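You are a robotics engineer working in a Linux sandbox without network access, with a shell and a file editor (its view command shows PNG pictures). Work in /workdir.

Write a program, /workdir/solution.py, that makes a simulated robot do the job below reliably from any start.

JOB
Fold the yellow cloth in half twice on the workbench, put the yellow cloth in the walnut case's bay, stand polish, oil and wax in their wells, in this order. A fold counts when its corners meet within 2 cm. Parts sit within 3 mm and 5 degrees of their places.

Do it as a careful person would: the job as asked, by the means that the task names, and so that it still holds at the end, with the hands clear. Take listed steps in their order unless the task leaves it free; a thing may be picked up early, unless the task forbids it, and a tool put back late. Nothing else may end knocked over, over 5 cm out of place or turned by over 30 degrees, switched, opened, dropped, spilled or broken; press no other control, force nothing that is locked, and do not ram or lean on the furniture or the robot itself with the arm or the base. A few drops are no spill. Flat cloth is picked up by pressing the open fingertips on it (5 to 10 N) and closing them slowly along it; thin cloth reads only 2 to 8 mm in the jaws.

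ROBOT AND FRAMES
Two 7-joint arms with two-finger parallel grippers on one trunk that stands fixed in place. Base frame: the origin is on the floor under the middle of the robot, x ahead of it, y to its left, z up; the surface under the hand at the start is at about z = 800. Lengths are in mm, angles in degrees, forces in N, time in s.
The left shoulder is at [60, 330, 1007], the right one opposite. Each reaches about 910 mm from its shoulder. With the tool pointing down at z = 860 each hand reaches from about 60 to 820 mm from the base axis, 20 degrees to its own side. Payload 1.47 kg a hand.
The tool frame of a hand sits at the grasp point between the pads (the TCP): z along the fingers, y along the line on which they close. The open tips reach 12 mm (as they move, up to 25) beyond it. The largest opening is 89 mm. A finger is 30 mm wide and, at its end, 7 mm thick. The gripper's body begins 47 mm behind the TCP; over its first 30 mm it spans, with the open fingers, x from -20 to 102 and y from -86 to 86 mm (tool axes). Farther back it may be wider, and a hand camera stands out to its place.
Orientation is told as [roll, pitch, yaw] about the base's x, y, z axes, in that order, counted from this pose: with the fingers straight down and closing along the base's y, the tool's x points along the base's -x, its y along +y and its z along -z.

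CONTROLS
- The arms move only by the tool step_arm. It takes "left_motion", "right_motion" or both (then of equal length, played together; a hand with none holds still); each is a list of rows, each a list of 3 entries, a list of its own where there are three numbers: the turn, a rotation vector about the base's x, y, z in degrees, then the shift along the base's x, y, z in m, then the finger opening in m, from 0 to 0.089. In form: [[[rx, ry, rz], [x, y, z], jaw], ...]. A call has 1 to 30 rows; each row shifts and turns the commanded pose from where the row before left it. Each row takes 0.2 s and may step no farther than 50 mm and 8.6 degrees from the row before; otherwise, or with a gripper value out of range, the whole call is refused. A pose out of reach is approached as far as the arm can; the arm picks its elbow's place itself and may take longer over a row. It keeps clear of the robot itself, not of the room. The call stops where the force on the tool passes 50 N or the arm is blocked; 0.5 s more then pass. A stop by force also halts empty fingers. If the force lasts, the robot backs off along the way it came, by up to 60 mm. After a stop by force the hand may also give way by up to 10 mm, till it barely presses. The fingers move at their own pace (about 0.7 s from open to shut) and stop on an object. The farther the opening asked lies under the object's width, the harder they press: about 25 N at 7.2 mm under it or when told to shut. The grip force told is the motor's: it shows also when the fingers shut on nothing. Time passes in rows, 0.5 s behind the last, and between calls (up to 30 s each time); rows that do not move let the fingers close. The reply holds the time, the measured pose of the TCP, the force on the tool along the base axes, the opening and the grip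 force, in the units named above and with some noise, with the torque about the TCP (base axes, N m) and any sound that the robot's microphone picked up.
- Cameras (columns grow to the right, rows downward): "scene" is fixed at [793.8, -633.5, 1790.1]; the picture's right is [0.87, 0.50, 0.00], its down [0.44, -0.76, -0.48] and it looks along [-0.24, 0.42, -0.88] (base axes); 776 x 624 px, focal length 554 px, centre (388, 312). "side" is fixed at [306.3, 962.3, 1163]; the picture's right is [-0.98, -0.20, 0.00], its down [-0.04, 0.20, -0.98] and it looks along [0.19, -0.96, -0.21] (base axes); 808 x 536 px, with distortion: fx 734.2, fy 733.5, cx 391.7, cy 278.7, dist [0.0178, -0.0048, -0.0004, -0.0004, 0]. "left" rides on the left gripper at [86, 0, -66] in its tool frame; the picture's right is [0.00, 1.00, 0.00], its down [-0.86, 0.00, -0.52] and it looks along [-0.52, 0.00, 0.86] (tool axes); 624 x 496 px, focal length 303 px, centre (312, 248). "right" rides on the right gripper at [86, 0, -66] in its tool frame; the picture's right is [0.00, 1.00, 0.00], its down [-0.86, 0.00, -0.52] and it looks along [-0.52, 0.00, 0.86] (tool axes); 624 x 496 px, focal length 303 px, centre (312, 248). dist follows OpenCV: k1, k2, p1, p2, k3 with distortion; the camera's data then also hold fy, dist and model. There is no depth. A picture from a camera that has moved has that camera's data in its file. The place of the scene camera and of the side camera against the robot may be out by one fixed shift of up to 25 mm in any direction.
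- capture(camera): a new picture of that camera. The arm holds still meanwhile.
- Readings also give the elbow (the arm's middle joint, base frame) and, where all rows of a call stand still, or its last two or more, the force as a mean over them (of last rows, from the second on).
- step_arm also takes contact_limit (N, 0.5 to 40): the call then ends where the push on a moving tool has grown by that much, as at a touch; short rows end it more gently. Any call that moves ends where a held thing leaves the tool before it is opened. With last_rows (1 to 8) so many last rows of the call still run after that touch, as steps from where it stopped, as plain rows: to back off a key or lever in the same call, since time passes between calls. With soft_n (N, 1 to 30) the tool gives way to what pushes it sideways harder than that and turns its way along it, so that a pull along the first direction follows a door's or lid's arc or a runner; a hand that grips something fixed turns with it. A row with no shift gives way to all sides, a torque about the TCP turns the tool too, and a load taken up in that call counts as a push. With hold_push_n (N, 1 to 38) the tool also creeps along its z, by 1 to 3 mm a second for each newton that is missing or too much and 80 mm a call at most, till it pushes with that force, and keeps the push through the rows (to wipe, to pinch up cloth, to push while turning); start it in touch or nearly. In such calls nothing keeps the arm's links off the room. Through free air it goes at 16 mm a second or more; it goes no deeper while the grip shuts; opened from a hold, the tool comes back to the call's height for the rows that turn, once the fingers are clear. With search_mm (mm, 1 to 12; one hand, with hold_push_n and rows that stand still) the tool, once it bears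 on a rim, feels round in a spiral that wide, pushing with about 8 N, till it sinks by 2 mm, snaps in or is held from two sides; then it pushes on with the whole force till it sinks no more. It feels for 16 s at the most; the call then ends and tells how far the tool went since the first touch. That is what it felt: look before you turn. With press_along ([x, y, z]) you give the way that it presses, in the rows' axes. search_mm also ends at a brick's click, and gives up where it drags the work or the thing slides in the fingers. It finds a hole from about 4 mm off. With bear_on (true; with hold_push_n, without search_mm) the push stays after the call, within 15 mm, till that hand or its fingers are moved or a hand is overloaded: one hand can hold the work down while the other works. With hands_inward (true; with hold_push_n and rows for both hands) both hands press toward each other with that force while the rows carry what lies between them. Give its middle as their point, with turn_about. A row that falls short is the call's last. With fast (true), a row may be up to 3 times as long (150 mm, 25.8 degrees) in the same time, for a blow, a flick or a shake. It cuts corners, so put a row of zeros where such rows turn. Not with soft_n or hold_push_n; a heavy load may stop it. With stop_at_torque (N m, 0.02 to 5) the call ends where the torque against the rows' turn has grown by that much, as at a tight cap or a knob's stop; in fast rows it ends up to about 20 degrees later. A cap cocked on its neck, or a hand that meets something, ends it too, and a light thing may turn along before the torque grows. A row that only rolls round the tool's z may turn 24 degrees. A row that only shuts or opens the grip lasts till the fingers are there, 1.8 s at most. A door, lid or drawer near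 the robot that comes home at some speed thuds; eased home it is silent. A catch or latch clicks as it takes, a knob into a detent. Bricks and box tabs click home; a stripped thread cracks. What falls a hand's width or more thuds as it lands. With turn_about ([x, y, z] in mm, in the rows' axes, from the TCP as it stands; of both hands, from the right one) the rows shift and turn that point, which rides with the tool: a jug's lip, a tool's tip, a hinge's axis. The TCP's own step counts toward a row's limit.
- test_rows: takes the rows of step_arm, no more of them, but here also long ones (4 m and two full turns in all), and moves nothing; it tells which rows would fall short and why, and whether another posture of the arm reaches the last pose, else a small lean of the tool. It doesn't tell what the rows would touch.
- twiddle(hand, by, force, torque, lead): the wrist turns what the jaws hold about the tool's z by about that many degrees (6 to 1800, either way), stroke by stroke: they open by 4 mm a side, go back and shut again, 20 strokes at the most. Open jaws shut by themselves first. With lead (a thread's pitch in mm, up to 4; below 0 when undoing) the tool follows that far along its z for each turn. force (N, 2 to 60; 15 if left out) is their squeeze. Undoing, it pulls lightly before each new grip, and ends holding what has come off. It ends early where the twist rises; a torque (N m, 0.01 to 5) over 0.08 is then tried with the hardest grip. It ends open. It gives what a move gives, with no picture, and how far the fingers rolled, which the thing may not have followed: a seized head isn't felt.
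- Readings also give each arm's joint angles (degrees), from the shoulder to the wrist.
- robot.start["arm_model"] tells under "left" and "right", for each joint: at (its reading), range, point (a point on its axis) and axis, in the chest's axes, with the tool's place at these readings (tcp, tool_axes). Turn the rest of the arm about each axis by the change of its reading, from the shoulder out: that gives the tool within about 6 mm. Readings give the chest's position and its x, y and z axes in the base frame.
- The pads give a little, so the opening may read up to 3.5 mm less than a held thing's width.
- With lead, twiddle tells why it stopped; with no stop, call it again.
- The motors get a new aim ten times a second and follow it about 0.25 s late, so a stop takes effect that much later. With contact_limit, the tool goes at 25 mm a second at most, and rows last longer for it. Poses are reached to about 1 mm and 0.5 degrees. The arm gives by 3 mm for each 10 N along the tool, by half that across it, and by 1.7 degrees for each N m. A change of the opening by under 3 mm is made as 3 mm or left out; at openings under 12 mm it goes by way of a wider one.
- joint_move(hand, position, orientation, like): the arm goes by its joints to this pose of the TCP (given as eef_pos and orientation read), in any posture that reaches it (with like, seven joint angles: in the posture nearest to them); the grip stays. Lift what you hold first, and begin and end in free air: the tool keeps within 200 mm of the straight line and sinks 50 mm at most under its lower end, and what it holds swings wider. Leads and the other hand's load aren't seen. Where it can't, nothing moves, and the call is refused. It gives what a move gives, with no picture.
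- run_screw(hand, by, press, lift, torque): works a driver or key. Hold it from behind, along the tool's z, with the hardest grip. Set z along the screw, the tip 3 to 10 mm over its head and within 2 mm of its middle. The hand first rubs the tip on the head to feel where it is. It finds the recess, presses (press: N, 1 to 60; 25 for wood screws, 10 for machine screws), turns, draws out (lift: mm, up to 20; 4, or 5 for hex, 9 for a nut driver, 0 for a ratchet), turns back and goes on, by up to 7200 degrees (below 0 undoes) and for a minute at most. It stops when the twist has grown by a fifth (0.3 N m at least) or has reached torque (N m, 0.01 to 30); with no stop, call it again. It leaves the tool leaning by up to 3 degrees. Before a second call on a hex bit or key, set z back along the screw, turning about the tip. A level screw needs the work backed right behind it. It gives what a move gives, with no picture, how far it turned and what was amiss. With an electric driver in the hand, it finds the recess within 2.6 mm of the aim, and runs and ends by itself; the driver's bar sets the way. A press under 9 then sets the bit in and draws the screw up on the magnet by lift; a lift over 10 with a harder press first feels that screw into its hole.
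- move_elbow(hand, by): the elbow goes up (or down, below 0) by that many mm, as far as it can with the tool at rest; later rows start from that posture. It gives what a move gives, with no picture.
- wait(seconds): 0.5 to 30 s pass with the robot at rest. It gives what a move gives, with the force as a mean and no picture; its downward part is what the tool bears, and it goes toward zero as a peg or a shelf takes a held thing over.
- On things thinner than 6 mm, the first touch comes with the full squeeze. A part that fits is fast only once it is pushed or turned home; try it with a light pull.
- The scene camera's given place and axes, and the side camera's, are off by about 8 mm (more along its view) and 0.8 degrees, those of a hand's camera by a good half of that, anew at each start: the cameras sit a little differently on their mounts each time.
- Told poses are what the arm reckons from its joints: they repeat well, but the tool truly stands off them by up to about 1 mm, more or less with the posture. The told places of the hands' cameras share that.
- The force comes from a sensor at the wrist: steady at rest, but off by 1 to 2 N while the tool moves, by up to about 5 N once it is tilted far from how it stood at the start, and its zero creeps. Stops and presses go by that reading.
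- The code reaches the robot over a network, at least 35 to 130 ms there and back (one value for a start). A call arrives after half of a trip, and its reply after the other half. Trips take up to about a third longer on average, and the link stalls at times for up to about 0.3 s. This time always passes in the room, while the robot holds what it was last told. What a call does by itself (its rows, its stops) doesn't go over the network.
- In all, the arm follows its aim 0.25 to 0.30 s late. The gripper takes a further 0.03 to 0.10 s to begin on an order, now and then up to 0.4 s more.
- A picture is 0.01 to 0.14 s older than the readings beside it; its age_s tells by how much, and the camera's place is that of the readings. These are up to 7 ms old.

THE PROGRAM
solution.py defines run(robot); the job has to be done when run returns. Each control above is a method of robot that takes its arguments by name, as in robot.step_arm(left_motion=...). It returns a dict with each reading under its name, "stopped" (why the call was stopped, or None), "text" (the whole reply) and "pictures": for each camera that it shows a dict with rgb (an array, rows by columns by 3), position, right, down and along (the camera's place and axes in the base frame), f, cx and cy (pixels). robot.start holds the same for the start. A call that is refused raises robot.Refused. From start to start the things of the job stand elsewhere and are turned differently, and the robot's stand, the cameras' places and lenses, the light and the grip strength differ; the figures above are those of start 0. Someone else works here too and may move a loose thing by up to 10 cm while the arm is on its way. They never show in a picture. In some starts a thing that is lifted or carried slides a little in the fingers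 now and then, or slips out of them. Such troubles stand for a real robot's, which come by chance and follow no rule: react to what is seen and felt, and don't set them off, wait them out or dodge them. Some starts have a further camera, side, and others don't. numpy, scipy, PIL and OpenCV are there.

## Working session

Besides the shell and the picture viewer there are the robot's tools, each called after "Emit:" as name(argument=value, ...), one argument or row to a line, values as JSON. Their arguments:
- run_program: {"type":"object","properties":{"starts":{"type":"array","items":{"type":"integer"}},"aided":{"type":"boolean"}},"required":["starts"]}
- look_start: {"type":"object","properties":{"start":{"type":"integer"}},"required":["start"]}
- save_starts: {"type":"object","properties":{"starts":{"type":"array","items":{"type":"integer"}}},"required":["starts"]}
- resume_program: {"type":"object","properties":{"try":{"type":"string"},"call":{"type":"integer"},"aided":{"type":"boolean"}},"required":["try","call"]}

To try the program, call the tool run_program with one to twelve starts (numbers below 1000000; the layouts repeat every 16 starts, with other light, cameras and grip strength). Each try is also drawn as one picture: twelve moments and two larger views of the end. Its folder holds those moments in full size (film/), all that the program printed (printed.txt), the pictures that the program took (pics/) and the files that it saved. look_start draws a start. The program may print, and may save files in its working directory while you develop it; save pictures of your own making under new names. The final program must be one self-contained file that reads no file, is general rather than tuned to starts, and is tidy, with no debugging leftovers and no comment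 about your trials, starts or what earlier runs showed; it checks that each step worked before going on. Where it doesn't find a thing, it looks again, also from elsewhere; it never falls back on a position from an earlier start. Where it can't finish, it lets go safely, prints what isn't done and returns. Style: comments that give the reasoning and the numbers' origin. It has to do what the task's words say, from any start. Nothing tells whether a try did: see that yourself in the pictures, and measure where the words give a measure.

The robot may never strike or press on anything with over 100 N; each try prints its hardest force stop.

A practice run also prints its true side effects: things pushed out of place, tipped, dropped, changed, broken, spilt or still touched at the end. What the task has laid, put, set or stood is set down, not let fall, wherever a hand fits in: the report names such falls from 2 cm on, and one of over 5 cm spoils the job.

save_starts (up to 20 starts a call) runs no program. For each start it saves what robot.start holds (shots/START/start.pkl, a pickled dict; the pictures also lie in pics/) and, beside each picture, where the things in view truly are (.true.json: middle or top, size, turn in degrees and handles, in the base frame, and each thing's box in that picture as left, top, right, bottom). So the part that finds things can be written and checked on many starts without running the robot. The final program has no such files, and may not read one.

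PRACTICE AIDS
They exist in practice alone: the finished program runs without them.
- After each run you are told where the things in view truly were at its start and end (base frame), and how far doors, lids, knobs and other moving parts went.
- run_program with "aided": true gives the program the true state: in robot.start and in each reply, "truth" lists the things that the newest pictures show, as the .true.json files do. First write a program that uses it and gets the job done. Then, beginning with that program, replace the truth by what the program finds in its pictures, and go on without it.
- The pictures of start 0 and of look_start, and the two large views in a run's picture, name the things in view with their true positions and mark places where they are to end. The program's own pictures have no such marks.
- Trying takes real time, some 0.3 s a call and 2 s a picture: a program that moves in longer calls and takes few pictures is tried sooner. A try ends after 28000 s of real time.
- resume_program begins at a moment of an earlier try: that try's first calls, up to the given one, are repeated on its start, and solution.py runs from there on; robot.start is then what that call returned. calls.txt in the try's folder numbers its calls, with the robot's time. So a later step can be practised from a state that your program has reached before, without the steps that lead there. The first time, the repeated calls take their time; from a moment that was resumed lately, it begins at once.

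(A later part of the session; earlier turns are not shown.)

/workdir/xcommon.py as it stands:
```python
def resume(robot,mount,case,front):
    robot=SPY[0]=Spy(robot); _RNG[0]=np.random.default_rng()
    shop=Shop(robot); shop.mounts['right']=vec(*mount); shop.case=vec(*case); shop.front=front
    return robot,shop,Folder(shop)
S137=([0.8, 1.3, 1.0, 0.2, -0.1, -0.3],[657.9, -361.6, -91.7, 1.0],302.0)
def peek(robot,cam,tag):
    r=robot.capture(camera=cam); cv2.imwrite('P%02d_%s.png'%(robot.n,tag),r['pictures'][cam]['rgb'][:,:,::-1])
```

```bash
cd /workdir && cat parts/c_see.py parts/d_rigid.py parts/e_shop.py
```

```text
def mask_of(condition, close=0, clean=0):
    mask = condition.astype(np.uint8)
    for size, operation in ((close, cv2.MORPH_CLOSE), (clean, cv2.MORPH_OPEN)):
        if size:
            mask = cv2.morphologyEx(mask, operation, cv2.getStructuringElement(cv2.MORPH_ELLIPSE, (size, size)))
    return mask


def outlines(grid, mask):
    """The outlines of a mask's patches in the base frame, largest first."""
    found = cv2.findContours(mask, cv2.RETR_EXTERNAL, cv2.CHAIN_APPROX_NONE)[0]
    return [grid.places(c[:, 0]) for c in sorted(found, key=cv2.contourArea, reverse=True)]


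def area(outline):
    return cv2.contourArea(outline.astype(np.float32))


def rectangle(outline):
    """Middle, direction of the long side, length and width of the tightest rectangle."""
    middle, (length, width), angle = cv2.minAreaRect(outline.astype(np.float32))
    if length < width:
        length, width, angle = width, length, angle + 90
    return vec(*middle), direction(angle), length, width


def log_colours(view):
    return np.log(cv2.GaussianBlur(view.rgb.astype(np.float32), (0, 0), 0.8) + 4)


def woody(view):
    """Pixels of bare bench or cardboard: bright, and far redder than blue, unlike the floor."""
    red, _, blue = np.moveaxis(log_colours(view), 2, 0)
    return (red - blue > 0.38) & (red > np.percentile(red, 75) - 0.75)


def front_edge(view):
    """The x of the bench's front edge in a view from above that looks back at the robot."""
    grid = Grid((330, view.origin[1]), (260, 110), 2.0)
    wood = grid.draw(view, BENCH, woody(view).astype(np.float32)).mean(1)
    return float(grid.top[0] - grid.step * np.argmax(np.cumsum(wood - 0.4)))


def yellowness(view):
    """By this index the cloth lies about 0.7 above wood and 0.5 above cardboard, whatever the
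    brightness; taking off the wood's value removes the camera's colour cast. Green things score
    high too, but are far less red than wood, while the cloth is just as red."""
    red, green, blue = np.moveaxis(log_colours(view), 2, 0)
    yellow, wood = 3 * green - 2 * red - blue, woody(view)
    if not wood.any():
        return np.zeros_like(yellow)
    plausible = (green > np.log(30)) & (red - green > np.median((red - green)[wood]) - 0.17)
    return np.where(plausible, yellow - np.percentile(yellow[wood], 30), 0).astype(np.float32)


def cloth_outline(view, centre, z, front):
    """The outline of the yellow cloth near `centre`, as far as it lies behind the bench's front
    edge, and whether all of it is in view."""
    grid = Grid(centre, 420)
    yellow = (grid.draw(view, z, yellowness(view)) > 0.39) & (grid.all_places()[..., 0] > front)
    found = outlines(grid, mask_of(yellow, close=7, clean=3))
    if not found or area(found[0]) < 5000:
        return None, False
    cells = grid.cells(found[0]).round().astype(int)
    seen = grid.draw(view, z, view.clear())[cells[:, 1], cells[:, 0]]
    return found[0], bool(seen.all() and 0 < cells.min() and cells.max() < grid.shape[0] - 1)


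def evenly(outline):
    """The outline anticlockwise, smoothed, with a point at each millimetre."""
    if cv2.contourArea(outline.astype(np.float32), oriented=True) < 0:
        outline = outline[::-1]
    smooth = gaussian_filter1d(outline, 1.5, axis=0, mode="wrap")
    closed = np.vstack([smooth, smooth[:1]])
    run = np.r_[0, np.cumsum(np.linalg.norm(np.diff(closed, axis=0), axis=1))]
    return np.stack([np.interp(np.arange(int(run[-1])), run, closed[:, k]) for k in (0, 1)], 1)


def line_through(points):
    """A point and the direction (from first to last) of the best line, and its worst miss."""
    dx, dy, x, y = cv2.fitLine(points.astype(np.float32), cv2.DIST_L1, 0, 0.01, 0.01).ravel()
    along = vec(dx, dy) * (1 if (points[-1] - points[0]) @ vec(dx, dy) > 0 else -1)
    return vec(x, y), along, float(np.abs((points - vec(x, y)) @ left_of(along)).max())


def crossing(a, b):
    turned = a[1] @ left_of(b[1])
    return a[0] + a[1] * ((b[0] - a[0]) @ left_of(b[1])) / (turned if abs(turned) > 1e-3 else 1e-3)


Tip = namedtuple("Tip", "index place inward angle square")


def tips(rim):
    """Where an even outline juts out. `square` (0 to 1) tells how much a tip looks like one of
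    the cloth's own corners: a sharp right angle between two straight hems."""
    count = len(rim)
    before, after = np.roll(rim, 24, 0) - rim, np.roll(rim, -24, 0) - rim
    opening = np.degrees(np.arctan2(after[:, 0] * before[:, 1] - after[:, 1] * before[:, 0],
                                    np.sum(after * before, 1))) % 360
    found = []
    for i in np.flatnonzero((opening == minimum_filter1d(opening, 45, mode="wrap")) & (opening < 145)):
        arms = [line_through(rim[(i + sign * np.arange(6, 42)) % count]) for sign in (1, -1)]
        angle = np.degrees(np.arccos(np.clip(arms[0][1] @ arms[1][1], -1, 1)))
        blunt = np.linalg.norm(crossing(*arms) - rim[i])
        square = np.exp(-((angle - 90) / 16) ** 2 - (max(arms[0][2], arms[1][2]) / 4.5) ** 2
                        - (max(blunt - 2.5, 0) / 5) ** 2)
        found.append(Tip(i, rim[i], unit(unit(before[i]) + unit(after[i])), angle, square))
    return found


def bulge(rim, a, b):
    """How far the outline strays from the chord on its way from tip a to tip b."""
    stretch_of_rim = rim[(a.index + np.arange((b.index - a.index) % len(rim) + 1)) % len(rim)]
    return float(np.abs((stretch_of_rim - a.place) @ left_of(unit(b.place - a.place))).max())


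Side = namedtuple("Side", "start end outward wobble blunt")


def four_sides(rim):
    """The sides of a roughly rectangular outline, anticlockwise. `wobble` is the outline's worst
    miss of a side's middle part; `blunt` is how far it stays off the corners at both ends."""
    middle, along, length, width = rectangle(rim)
    lines = []
    for k in range(4):
        outward = direction(heading(along) + 90 * k)
        depth, span = ((length, width), (width, length))[k % 2]
        ahead, aside = (rim - middle) @ outward, (rim - middle) @ left_of(outward)
        chosen = np.flatnonzero((ahead > depth / 4) & (np.abs(aside) < 0.36 * span))
        if len(chosen) < 10:
            return None
        lines.append(line_through(rim[chosen[np.argsort(aside[chosen])]]))
    corners = [crossing(lines[k - 1], lines[k]) for k in range(4)]
    blunt = [np.linalg.norm(rim - corner, axis=1).min() for corner in corners]
    return [Side(corners[k], corners[(k + 1) % 4], -left_of(lines[k][1]), lines[k][2],
                 (blunt[k], blunt[(k + 1) % 4])) for k in range(4)]


def circle(diameter, middle=(0.0, 0.0)):
    """An edge model: rows of x, y and the normal that points from dark to bright."""
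    normals = direction(np.linspace(0, 360, int(1.5 * diameter), endpoint=False)).T
    return np.c_[middle + normals * diameter / 2, normals]


def box(size, middle=(0.0, 0.0)):
    sides = []
    for normal in (vec(1, 0), vec(0, 1), vec(-1, 0), vec(0, -1)):
        half = abs(left_of(normal) @ size) / 2 - 10       # short of the rounded corners
        points = middle + normal * size / 2 + np.outer(np.arange(-half, half, 3.0), left_of(normal))
        sides.append(np.c_[points, np.tile(normal, (len(points), 1))])
    return np.vstack(sides)


def placed(model, pose):
    """An edge model, or a bare point, at the pose x, y, angle, scale."""
    spin = np.array([direction(pose[2]), direction(pose[2] + 90)])
    if np.ndim(model) == 1:
        return pose[3] * np.asarray(model) @ spin + pose[:2]
    return np.c_[pose[3] * model[:, :2] @ spin + pose[:2], model[:, 2:] @ spin]


def levelled(image):
    return (image / np.percentile(np.abs(image), 75)).astype(np.float32)


def search(view, image, z, model, near, reach, step, angles, scales):
    """The pose within reach of `near` at which the image's edges agree best with the model's."""
    half = int(max(scales) * np.linalg.norm(model[:, :2], axis=1).max() / step) + 2
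    grid = Grid(near, reach + half * step, step)
    drawn = cv2.GaussianBlur(grid.draw(view, z, levelled(image)), (0, 0), 1.0)
    slope = -np.dstack(np.gradient(drawn))                # the grid's rows and columns run against x and y
    slope *= (grid.draw(view, z, view.clear()) / (np.linalg.norm(slope, axis=2) + 0.03))[..., None]
    best = []
    for angle, scale in itertools.product(angles, scales):
        turned = placed(model, vec(0, 0, angle, scale))
        kernel = np.zeros((2 * half + 1, 2 * half + 1, 2), np.float32)
        np.add.at(kernel, tuple((half - turned[:, :2] / step).round().astype(int).T), turned[:, 2:])
        _, score, _, cell = cv2.minMaxLoc(cv2.matchTemplate(slope, kernel, cv2.TM_CCORR))
        best.append((score, *grid.places(np.add(cell, half)), angle, scale))
    return vec(*max(best)[1:])


Fit = namedtuple("Fit", "pose share model pixels")


def fit_edges(view, image, z, model, near, reach, step=1.0, angles=(0.0,), scales=(1.0,)):
    """Finds a model in the plane z and draws it onto the steepest rises within 3 mm. The fit
    holds the share of the model in view that then lies on an edge, those rows, and their pixels."""
    pose = search(view, image, z, model, near, reach, step, angles, scales)
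    image, offsets, clear = levelled(image), np.linspace(-3, 3, 61), view.clear()
    for _ in range(3):
        edge = placed(model, pose)
        points = edge[:, None, :2] + edge[:, None, 2:] * offsets[:, None]
        pixels = view.pixels(np.dstack([points, np.full(points.shape[:2], z)])).astype(np.float32)
        rise = gaussian_filter1d(cv2.remap(image, pixels, None, cv2.INTER_CUBIC), 6, 1, order=1)
        steepest = (np.arange(len(edge)), rise.argmax(1))
        seen = cv2.remap(clear, pixels, None, cv2.INTER_NEAREST).all(1)
        found = seen & (rise.max(1) > 0.0012)

        def misses(new, start=pose):
            return np.r_[found * np.sum((points[steepest] - placed(model, new)[:, :2]) * edge[:, 2:], 1),
                         (new - start) * vec(0.1, 0.1, 0.3, 10 if len(scales) > 1 else 1e4)]

        pose = least_squares(misses, pose, loss="cauchy", f_scale=0.5, x_scale=vec(1, 1, 1, 0.01)).x
    found &= np.abs(misses(pose)[:-4]) < 1.0
    return Fit(pose, found.sum() / max(seen.sum(), len(model) / 4), model[found], pixels[steepest][found])


def case_edges(view=None, pose=None):
    """The case's outer rim, bay and wells, which are all darker inside. Where the view shows an
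    outer wall, the wall's foot and not its rim stands out, so that side is left out."""
    rim = box(CASE)
    if view:
        edge = placed(rim, pose)
        rim = rim[np.sum((view.origin[:2] - edge[:, :2]) * edge[:, 2:], 1) < 10]
    return np.vstack([rim, box(BAY, BAY_MIDDLE)] + [circle(part.well, part.seat) for part in PARTS])


def refit_case(view, pose, scales=(1.0,)):
    return fit_edges(view, view.rgb[..., 0], CASE_TOP, case_edges(view, pose), pose, 2, 1.0, pose[2:3], scales)


def fit_case(view, near, reach, angles, scales=(1.0,)):
    """Red less blue tells walnut from cardboard in shadow too; red alone gives the sharper edges."""
    warmth = view.rgb @ vec(1, 0, -1)
    pose = search(view, warmth, CASE_TOP, case_edges(), near, reach, 2.0, angles, scales)
    pose = search(view, warmth, CASE_TOP, case_edges(view, pose), pose, 14, 1.0, pose[2] + np.arange(-2, 3), scales)
    return refit_case(view, pose, scales)


def calibrate(views, fits):
    """Shift and turn of a hand camera on its mount (camera axes) with which all its views show
    the case in one place and at its true size; also that place."""
    # The mount is off by about 5 mm (more along the view) and half a degree.
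    spread = vec(5, 5, 10, 0.5, 0.5, 0.5)

    def misses(guess):
        gaps = []
        for view, fit in zip(views, fits):
            edge = placed(fit.model, vec(*guess[6:], 1))
            seen = View(view.picture, guess[:6]).on_plane(fit.pixels, CASE_TOP)
            gaps.append(np.sum((seen - edge[:, :2]) * edge[:, 2:], 1))
        return np.r_[np.concatenate(gaps) / 0.5, 3 * guess[:6] / spread]

    best = least_squares(misses, np.r_[np.zeros(6), fits[-1].pose[:3]], loss="soft_l1", x_scale="jac").x
    return best[:6], vec(*best[6:], 1)


class Unfinished(Exception):
    """A step could not be done; the message tells which."""


def eye(hand, target, distance, yaw=180.0):
    """The way point from which a hand's camera looks at `target` from as nearly straight above
    as the arm reaches. The part of its picture that the fingers leave free is centred 17 degrees
    off the tool's axis."""
    out = unit((target - SHOULDER[hand])[:2])
    for tilt in range(0, 61, 3):
        axes = turn(vec(out[1], -out[0], 0) * tilt) @ euler(0, 17, yaw)
        p = target - axes @ (CAMERA + distance * vec(-np.sin(np.radians(17)), 0, np.cos(np.radians(17))))
        if stretch(hand, p, axes) < 625:
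            break
    return dict(angles(axes, yaw), p=p, jaw=OPEN)


class Shop:
    """The arms, the hand cameras, and what they have found out about the bench and the case."""

    def __init__(self, robot):
        self.robot, self.arms = robot, Arms(robot)
        self.mounts = {hand: np.zeros(6) for hand in HANDS}
        self.case = self.front = None

    def view(self, hand):
        return View(self.robot.capture(camera=hand)["pictures"][hand], self.mounts[hand])

    def aside(self, hand, y):
        """A way point that keeps a hand out of the other one's way while that works at y."""
        y = max(y + 330, 200) if hand == "left" else np.clip(y - 450, -450, -200)
        return dict(p=vec(330, y, 1080), roll=0, pitch=0, yaw=self.arms.yaw_for(hand, (330, y), 0, 1))

    def look(self, hand, target, distance, yaw=180.0):
        other = HANDS[hand == "left"]
        plan = {hand: [eye(hand, target, distance, yaw)], other: [self.aside(other, target[1])]}
        self.arms.travel(plan)
        return self.view(hand)

    def overview(self):
        """A view of the whole case and the parts beside it. It also brings the case's place up to
        date: the case is loose, and may creep or be moved."""
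        for distance in (350, 440, 440):
            view = self.look("right", at(placed((70, 0), self.case), CASE_TOP), distance)
            # A filled case shows fewer edges, and a wide search may slip by one wall's thickness.
            fit = max(refit_case(view, self.case), fit_case(view, self.case, 120, self.case[2] + np.arange(-24, 25, 2)),
                      key=lambda fit: fit.share)
            log('  case', fit.share, fit.pose)  #D
            moved = np.linalg.norm(fit.pose[:2] - self.case[:2])
            if fit.share > 0.55:
                self.case = vec(*fit.pose[:3], 1)
                if moved < 30:
                    break
        return view

    def survey(self):
        """Finds the case, calibrates the right camera on it, and finds the bench's front edge."""
        # The right hand first comes in toward the trunk, clear of the machines on the bench.
        x, y, z = self.arms.position("right")
        self.arms.travel({"right": [dict(p=vec(min(x, 330), y, max(z, 1080)))]})
        # Until it is calibrated, the camera may see the case up to 4 % too large or too small.
        scales = (0.96, 1.0, 1.04)
        for y in (-220, -380, 0, 200):
            view = self.look("right", vec(560, y, CASE_TOP), 430)
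            fit = fit_case(view, (600, y), 230, np.arange(-120, -59, 3), scales)
            if fit.share > 0.5:
                break
        else:
            raise Unfinished("the walnut case was not found")
        # Other yaws tell the mount's offsets from the case's place, other heights its tilt, and
        # other standpoints its roll.
        views, fits, pose = [view], [fit], fit.pose
        for spot, distance, yaw in (((-30, -50), 300, 90), ((-30, 50), 300, 270), ((60, 0), 260, 180)):
            view = self.look("right", at(placed(spot, pose), CASE_TOP), distance, yaw)
            fit = fit_case(view, pose, 110, pose[2] + np.arange(-6, 7, 2), scales)
            if fit.share > 0.7 and np.linalg.norm(fit.pose[:2] - pose[:2]) < 20:
                views.append(view)
                fits.append(fit)
        self.mounts["right"], self.case = calibrate(views, fits)
        self.front = front_edge(View(views[0].picture, self.mounts["right"]))
        log('survey', len(views), self.mounts['right'], self.case, self.front, [round(f.share, 2) for f in fits])  #D
```

```bash
cd /workdir && cat parts/g_parts.py; cat an9.py; cat rs.py; cat x7.py; cat q.sh
```

```text
def likeness(view, colour):
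    """How well each pixel matches a colour, given as the logarithms of red, red over green and
    red over blue, each less the wood's: this takes out the light and the camera's colour cast."""
    red, green, blue = np.moveaxis(log_colours(view), 2, 0)
    own = np.dstack([red, red - green, red - blue])
    own -= np.median(own[woody(view)], 0)
    return np.exp(-np.sum(((own - colour) / (0.8, 0.25, 0.45)) ** 2, 2)).astype(np.float32)


def fit_cap(view, part, foot, near, reach):
    """The bottles' black caps are darker than all round them. The tin's bare lid mirrors the
    room: it is bluer than the cardboard, or darker."""
    red, _, blue = np.moveaxis(view.rgb.astype(float), 2, 0)
    images = (-blue, red - blue) if part.name == "wax" else (view.rgb[..., :2].max(2),)
    return max((fit_edges(view, image, foot + part.height, circle(part.cap), near, reach, 0.5,
                          scales=(0.94, 1.0, 1.06)) for image in images), key=lambda fit: fit.share)


def on_case(places, case, size=CASE, middle=(0.0, 0.0)):
    """Which places lie within a rectangle of the case's own frame."""
    own = (places - case[:2]) @ np.array([direction(case[2]), direction(case[2] + 90)]).T
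    return np.all(np.abs(own - middle) < size / 2, -1)


def find_part(view, part, foot, near, reach, case):
    """Where a part stands: the patch of its colour that has a cap of the right size on top."""
    grid = Grid(near, reach, 2.0)
    score = grid.draw(view, foot + part.shoulder, likeness(view, part.colour) * view.clear())
    score = cv2.GaussianBlur(score, (0, 0), part.width / 3 / grid.step)
    score *= on_case(grid.all_places(), case, CASE + 30) == (foot > CARDBOARD)
    for _ in range(4):
        _, best, _, cell = cv2.minMaxLoc(score)
        if best < 0.04:
            break
        fit = fit_cap(view, part, foot, grid.places(cell), 14)
        log('  find', part.name, best, fit.share, fit.pose)  #D
        if fit.share > 0.65:
            return fit.pose[:2]
        cv2.circle(score, cell, int(25 / grid.step), 0, -1)
    return None


class Stower:
    """Stands the bottles and the tin in their wells, with the right hand."""

    def __init__(self, shop):
        self.shop, self.arms = shop, shop.arms
        self.others = {}        # where the other parts stand, and how high they reach

    def go(self, *points):
        return self.arms.travel({"right": list(points)})

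    def foot(self, place):
        """The height of what a part at this place stands on."""
        case = self.shop.case
        if on_case(place, case, BAY, BAY_MIDDLE) or any(np.linalg.norm(place - placed(part.seat, case)) < 4
                                                        for part in PARTS):
            return CASE_FLOOR
        return CASE_TOP if on_case(place, case) else CARDBOARD

    def find(self, view, part, foot, near, reach):
        return find_part(view, part, foot, near, reach, self.shop.case)

    def locate(self, part, view):
        """Finds the part in the overview, or from further standpoints, and then from right above."""
        for spot in (None, (200, 0), (150, -130), (150, 110), (-40, 0)):
            target = placed(spot or (130, 0), self.shop.case)
            if spot:
                view = self.shop.look("right", at(target, CASE_TOP), 380)
            seen = {other: self.find(view, other, CARDBOARD, target, 190) for other in PARTS[PARTS.index(part):]}
            self.others.update({other: (place, self.foot(place) + other.height)
                                for other, place in seen.items() if place is not None})
            place = seen[part] if seen[part] is not None else self.find(view, part, CASE_TOP, target, 190)
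            if place is not None:
                # From straight above, the cap's side is hidden and its height does not matter.
                foot = self.foot(place)
                place = self.find(self.shop.look("right", at(place, foot + part.height), 210), part, foot, place, 40)
            if place is not None:
                self.others.pop(part, None)
                return place
        raise Unfinished(f"the {part.name} was not found")

    def roomy_yaw(self, part, place, z):
        """The yaw nearest to 180 at which the fingers and the gripper's body stay 8 mm off the
        other parts and, where they reach that low, off the case."""
        rim = placed(box(CASE), self.shop.case)[:, :2]
        things = [(rim, CASE_TOP)] + [(circle(other.width, spot)[:, :2], top)
                                      for other, (spot, top) in self.others.items()]
        # Each: its middle along the tool's x, its half sizes, and how far it reaches below the TCP.
        shapes = ((0, (15, part.width / 2 + 20), TIP), (41, (61, 86), -47))

        def room(yaw):
            axes = np.array([direction(yaw + 180), direction(yaw + 90)]).T
            return min([8] + [np.max(np.abs((points - place) @ axes - (middle, 0)) - half, 1).min()
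                              for points, top in things for middle, half, below in shapes if top > z - below])

        return max((180, 210, 150, 240, 120, 270, 90), key=room)

    def holds(self, part):
        return abs(self.arms.width("right") - part.width + 1.5) < 4

    def pick(self, part, place):
        """Takes the part from above. Tells whether it is in the jaws."""
        arms, foot = self.arms, self.foot(place)
        z = foot + part.grip
        over = dict(roll=0, pitch=0, yaw=self.roomy_yaw(part, place, z), jaw=part.width + 22)
        if not self.go(dict(over, p=at(place, 990)), dict(z=foot + part.height + TIP + 8, pace=30)):
            return False
        # A last look from close by: someone may have moved it while the hand was on its way.
        fit = fit_cap(self.shop.view("right"), part, foot, place, 8)
        log('  close', fit.share, fit.pose, place)  #D
        if fit.share < 0.5:
            return False
        if np.linalg.norm(fit.pose[:2] - place) > 3:
            place = fit.pose[:2]
            self.go(dict(p=at(place, arms.aim["right"][2])))
        if arms.move({"right": [dict(z=z, pace=5)]}, contact_limit=4):
            return False
        arms.move({"right": [dict(jaw=part.width - 9), dict(rows=2)]})
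        return self.holds(part)

    def insert(self, part, feel):
        """Carries the part low over the case and sets it down in its well by touch. With `feel`
        it feels round for the well if it meets the rim."""
        arms, well = self.arms, placed(part.seat, self.shop.case)
        rim, floor = CASE_TOP + part.grip, CASE_FLOOR + part.grip
        # From above its well the part would hide it, so the last look is taken from 65 mm aside.
        beside = well + direction(self.shop.case[2]) * 65
        self.go(dict(z=rim + 8, pace=20), dict(p=at(beside, rim + 8), yaw=180, pace=25), dict(rows=2))
        view = self.shop.view("right")
        fit = fit_edges(view, view.rgb[..., 0], CASE_TOP, circle(part.well), well, 5, 0.5)
        log('  well', fit.share, fit.pose[:2] - well)  #D
        if fit.share < 0.7:
            return False
        self.go(dict(p=at((well + fit.pose[:2]) / 2, rim + 8), pace=25), dict(rows=1))
        if not self.holds(part):
            return False
        arms.move({"right": [dict(z=floor - 6, pace=3)]}, contact_limit=4)
        if feel and arms.position("right")[2] > floor + 8:
            arms.move({"right": [dict(rows=4)]}, hold_push_n=6, search_mm=6)
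        return arms.position("right")[2] < floor + 8

    def put_back(self, part, place):
        self.go(dict(z=CASE_TOP + part.grip + 12, pace=20), dict(p=at(place, CASE_TOP + part.grip + 12), pace=25))
        self.arms.move({"right": [dict(z=BENCH + part.grip - 4, pace=4)]}, contact_limit=4)

    def release(self, part):
        self.arms.move({"right": [dict(jaw=part.width + 14), dict(rows=1)]})
        self.go(dict(z=self.arms.aim["right"][2] + part.height - part.grip + TIP + 10, pace=25), dict(z=990))

    def seated(self, part, view):
        """Whether the part's cap is seen over its well. The well leaves it 1.3 mm of play."""
        well = placed(part.seat, self.shop.case)
        place = self.find(view, part, CASE_FLOOR, well, 30)
        log('  seated', part.name, place is not None and place - well)  #D
        return place is not None and np.linalg.norm(place - well) < 5

    def stand_all(self):
        view = self.shop.overview()
        for part in PARTS:
            log('PART', part.name)  #D
            for attempt in range(7):
                place = self.locate(part, view)
                picked = self.pick(part, place)
                inserted = picked and self.insert(part, feel=attempt > 0)
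                if picked and not inserted and self.holds(part):
                    self.put_back(part, place)
                self.release(part)
                view = self.shop.overview()
                if inserted and self.seated(part, view):
                    break
            else:
                raise Unfinished(f"the {part.name} does not stand in its well")
            self.others[part] = (placed(part.seat, self.shop.case), CASE_FLOOR + part.height)
import sys,glob,re,ast,numpy as np
# per fold: truth before M1, after M1, after M2, after stow
def corners(l):
    m=re.search(r'cap \w+ (\[\[.*?\]\]) ([\d.]+) ([\d.]+)',l); return (np.array(ast.literal_eval(m.group(1)),float),float(m.group(3))) if m else None
for d in sorted(glob.glob(f'runs/{sys.argv[1]}_start*')):
    L=open(d+'/log.txt').read().split('\n'); out=[]; t=0; tag=None; C=None
    for l in L:
        m=re.match(r'#\d+ t=([\d.]+)',l)
        if m:
            t=float(m.group(1))
            if 'force' in l and 'passed' in l: out.append('!F')
            continue
        c=corners(l)
        if c: C,top=c; continue
        if l=='M1': out.append('\n   t%d'%t)
        elif l.startswith('seen1'):
            D=np.linalg.norm(C[:,None]-C,axis=2); o=np.argsort(C[:,1]); a,b=C[o[0]]-C[o[1]],C[o[3]]-C[o[2]]
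            out.append('S1 '+re.sub(r'[, ]+',' ',l[6:])+' g(%d,%d)(%d,%d)'%(a[0],a[1],b[0],b[1]))
        elif l.startswith('M2'): out.append('\n      M2 '+l.split("'")[3])
        elif l.startswith(('SHUT','UP')): out.append(l.split(' ')[0][0]+re.sub(r'[, ]+',' ',l[l.index('['):]).replace('[','').replace(']','').replace(') (','|').replace('(','').replace(')',''))
        elif l.startswith('seen2'):
            D=np.linalg.norm(C[:,None]-C,axis=2); out.append('S2 '+re.sub(r'[, ]+',' ',l[6:])+' G%d top%d'%(D.max(),top-800))
        elif l in('REJECT','TAKEBACK','TAKEOUT','DONE'): out.append(l[:5])
        elif l in('CARRY','STOWED'): out.append(('\n        ' if l=='CARRY' else '')+l)
    print(d[-3:],' '.join(out))
import sys,re,glob,subprocess
# rs.py RUN START exp.py "V overrides"
L=open(glob.glob(f'runs/{sys.argv[1]}_start{sys.argv[2]}')[0]+'/log.txt').read()
m=re.search(r'survey \d (\[.*?\]) (\[.*?\]) ([\d.]+)',L)
extra=open('xcommon.py').read()+'\nS=(%s,%s,%s)\nV.update(until=9999,again=0,W=48,out=8,H=10,lean=4,push=14,trials=0,shut=0,short=0,at=8,press=6)\nV.update(%s)\n'%(*m.groups(),sys.argv[4] if len(sys.argv)>4 else '')
subprocess.run(['./mk.sh',sys.argv[3],extra])
def run(robot):
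    robot,shop,f=resume(robot,*S); arms=f.arms
    f.place=vec(S[2]+100,20); log(V)
    sides=four_sides(f.outline(400,805)); tell('seen1',sides)
    near,far=(max(sides,key=lambda s:k*s.outward[0]) for k in (-1,1))
    C,O=(near.start+near.end)/2,(far.start+far.end)/2; u=unit(O-C); yaw=180+heading(u)
    B=robot.corners(); plan={}
    for hand,lean,spot in (('left',V['lc'],C+u*V['inset']+left_of(u)*V.get('side',0)),('right',-V['lo'],O-u*5)):
        axes=turn(at(-left_of(u)*lean,0))@euler(0,0,yaw)
        corner=23*axes[:,2]+15*axes[:,0]*np.sign(-lean)*np.sign(axes[:2,0]@u)
        p=at(spot,802)-corner
        plan[hand]=[dict(angles(axes,yaw),p=p+UP*60,jaw=V['jw']),dict(p=p-axes[:,2]*8,pace=25)]
    log('TRY',f.reach_down(plan))
    arms.move({h:[dict(rows=7)] for h in HANDS},hold_push_n=V['push'])
    arms.move({h:[dict(jaw=0,rows=2)] for h in HANDS},hold_push_n=V['push'])
    arms.move({h:[dict(z=880,pace=15)] for h in HANDS}); peek(robot,'left','up')
    A=robot.corners(); moved=np.abs(A[:,1]-B[:,1]); log('moved',moved)
    if V.get('only'):
        arms.move({h:[dict(z=990,pace=40)] for h in HANDS}); peek(robot,'scene','hang'); return
    f.swing(vec(shop.front-GAP,0),985); peek(robot,'scene','hang')
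    f.draw_on(HANDS,130,GAP+195,12); f.let_go(HANDS); f.place=vec(shop.front+130,0); f.folded(2)
for n in "$@"; do R=$(ls -d runs/${n}_*); head -1 $R/log.txt | sed 's/.*press.: 6,//'; cut -c1-170 $R/log.txt | grep -E "^#(4|5|6|9|13) |moved|TRY False|seen2"; done; date
```

```bash
cd /workdir && cat lab.py && python3 an9.py 049 | cut -c1-220 && python3 lab.py 049 CARRY,STOWED 4 1.0 85
```

```text
import sys,glob,re,cv2,numpy as np,mont
def shots(d):
    """list of (file, preceding tags, following lines)"""
    L=open(d+'/log.txt').read().split('\n'); out=[]; k=0; tag=''; cap=None
    for i,l in enumerate(L):
        if ' cap ' in l: cap=l
        if l.startswith(('FOLD1','FOLD2','SMOOTHED','PRESSED','STOWED','CARRY','TAKEOUT','AGAIN','REJECT','ROUND','SMOOTHING','TUG')): tag=l.split()[0]
        if l.startswith('  dist'):
            out.append((d+'/L%02d.png'%k,tag,L[i+1],cap)); k+=1; tag=''
    return out
if __name__=='__main__':
    run,tags,cols,sc=sys.argv[1],sys.argv[2].split(','),int(sys.argv[3]),float(sys.argv[4]); crop=int(sys.argv[5])
    ims=[];lab=[]
    for d in sorted(glob.glob(f'runs/{run}_*')):
        if len(sys.argv)>6 and d.split('start')[1] not in sys.argv[6:]: continue
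        for f,tag,nxt,cap in shots(d):
            if tag in tags:
                im=cv2.imread(f); ims.append(im[crop:431-crop,crop:431-crop]); lab.append(d[-3:]+'.'+f[-6:-4]+tag[0])
    mont.mont(ims,cols,'v/a.png',sc,lab)
172 
   t287 S1 [289 146 306 141] [3 1 3 9] [3 0 8 19] 0 g(18,-17)(3,20) REJEC 
   t472 S1 [295 132 311 154] [5 1 2 24] [6 0 5 31] 2 g(41,-33)(4,20) REJEC
173 
   t305 S1 [294 144 305 145] [1 9 2 0] [0 4 15 4] 0 g(-5,-23)(19,14) REJEC
174 
   t299 S1 [288 143 296 144] [3 0 1 1] [1 0 4 6] 0 g(3,-6)(0,4) 
      M2 25,30,12,0 S0.0 17|2.9 19 S1.7 3|2.9 19 U0.5 0|2.9 19 TAKEB
175 
   t178 S1 [289 146 293 142] [3 1 3 0] [0 2 8 5] 0 g(0,-4)(3,4) 
      M2 25,34,12,0 S2.1 26|2.8 27 S5.2 5|2.8 26 U2.1 26|2.8 27 S2 [141 146 170 185] [2 37 22 13] [0 5 0 37] -5 G92 top23 REJEC 
   t394 S1 [288 131 294 138] [6 1 2 0] [0 0 6 6] 1 g(-1,-12)(-3,2) 
      M2 25,34,12,0 S2.4 27|2.1 9 S2.8 26|2.1 9 U2.8 26|2.1 8 S2 [137 161 148 138] [6 1 1 4] [10 5 6 1] -11 G48 top30 REJEC 
        CARRY STOWED S2 [148 162 163 141] [1 10 0 3] [10 7 14 3] -3 G40 top38 REJEC TAKEO
176 
   t173 S1 [289 146 295 146] [2 0 2 1] [0 0 7 5] 0 g(0,-5)(0,5) 
      M2 25,34,18,0 !F !F S5.5 1|4.8 2 U1.9 27|2.4 28 S2 [144 150 149 147] [1 0 1 0] [1 2 5 3] 0 G19 top21 
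        CARRY STOWED S2 [147 148 157 144] [3 7 1 2] [6 7 13 5] -18 G28 top42 REJEC TAKEO
177 
   t469 S1 [293 142 303 147] [1 0 3 1] [2 1 14 6] 0 g(1,-9)(10,15) REJEC
178 
   t138 S1 [286 140 304 144] [4 1 1 1] [0 0 9 5] 0 g(0,-11)(6,11) 
      M2 14,34,12,1 S0.0 12|1.9 7 S1.9 4|1.9 6 U1.9 4|1.9 7 S2 [141 192 222 236] [32 31 26 29] [1 24 32 74] -11 G168 top27 REJEC 
   t457 S1 [289 146 297 145] [2 0 1 0] [8 1 4 6] 0 g(2,-8)(-5,3) 
      M2 25,34,12,0 S1.9 27|2.3 28 S2.3 4|2.3 28 U2.3 4|2.3 28 S2 [153 157 209 179] [29 45 26 9] [4 8 6 28] -6 G179 top28 REJEC
179 
   t198 S1 [289 143 297 146] [3 0 1 0] [1 1 3 5] 0 g(1,-4)(-3,1) 
      M2 25,30,18,0 S4.0 4|4.3 4 U1.9 27|4.0 3 S2 [147 160 149 150] [1 1 1 2] [3 3 12 2] 1 G25 top17 REJEC 
        CARRY STOWED S2 [142 164 159 139] [2 0 0 1] [7 2 16 2] 0 G21 top28 REJEC TAKEO
180 
   t256 S1 [289 147 290 139] [6 2 2 2] [7 0 6 4] 0 g(1,-1)(1,1) 
      M2 14,34,18,1 S4.0 9|3.6 10 S4.0 6|3.1 9 U4.3 7|3.1 8 S2 [144 148 146 145] [1 0 1 0] [1 3 0 10] 0 G11 top20 
        CARRY STOWED S2 [146 150 142 145] [3 0 2 2] [6 6 0 7] 0 G7 top37 DONE
181 
   t278 S1 [287 144 294 145] [3 1 3 0] [1 2 6 4] 0 g(-2,-2)(4,8) 
      M2 14,34,12,0 S1.9 27|2.6 27 S2.6 4|2.6 28 U2.6 4|2.6 27 S2 [143 143 192 189] [40 41 27 43] [0 9 0 49] -4 G89 top24 REJEC
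182 
   t137 S1 [291 142 294 144] [2 1 1 1] [0 0 4 4] 0 g(0,-4)(-3,2) 
      M2 25,30,18,1 S7.2 3|2.4 23 S1.9 23|2.4 23 U1.9 22|2.4 22 S2 [139 157 166 166] [39 40 23 37] [0 6 11 24] -5 G89 top28 REJEC 
        CARRY STOWED S2 [150 185 160 155] [5 39 33 19] [9 12 40 12] -13 G88 top38 REJEC TAKEO 
   t414 S1 [293 146 294 143] [2 1 1 0] [0 0 3 4] -2 g(0,-3)(-1,3) 
      M2 25,34,12,1 S2.4 5|3.2 5 S2.4 4|2.9 5 U2.4 3|2.9 5 S2 [141 145 194 206] [34 40 39 27] [1 12 1 61] -8 G126 top35 REJEC
183 
   t109 S1 [290 143 291 144] [3 0 1 0] [1 0 4 4] 0 g(2,0)(1,5) 
      M2 25,34,12,0 S2.8 10|2.8 27 U2.8 10|2.8 28 S2 [145 144 145 148] [0 2 0 0] [2 5 1 3] 0 G12 top16 
        CARRY STOWED S2 [139 154 156 143] [8 1 2 2] [10 8 6 10] -7 G22 top38 TAKEO
```

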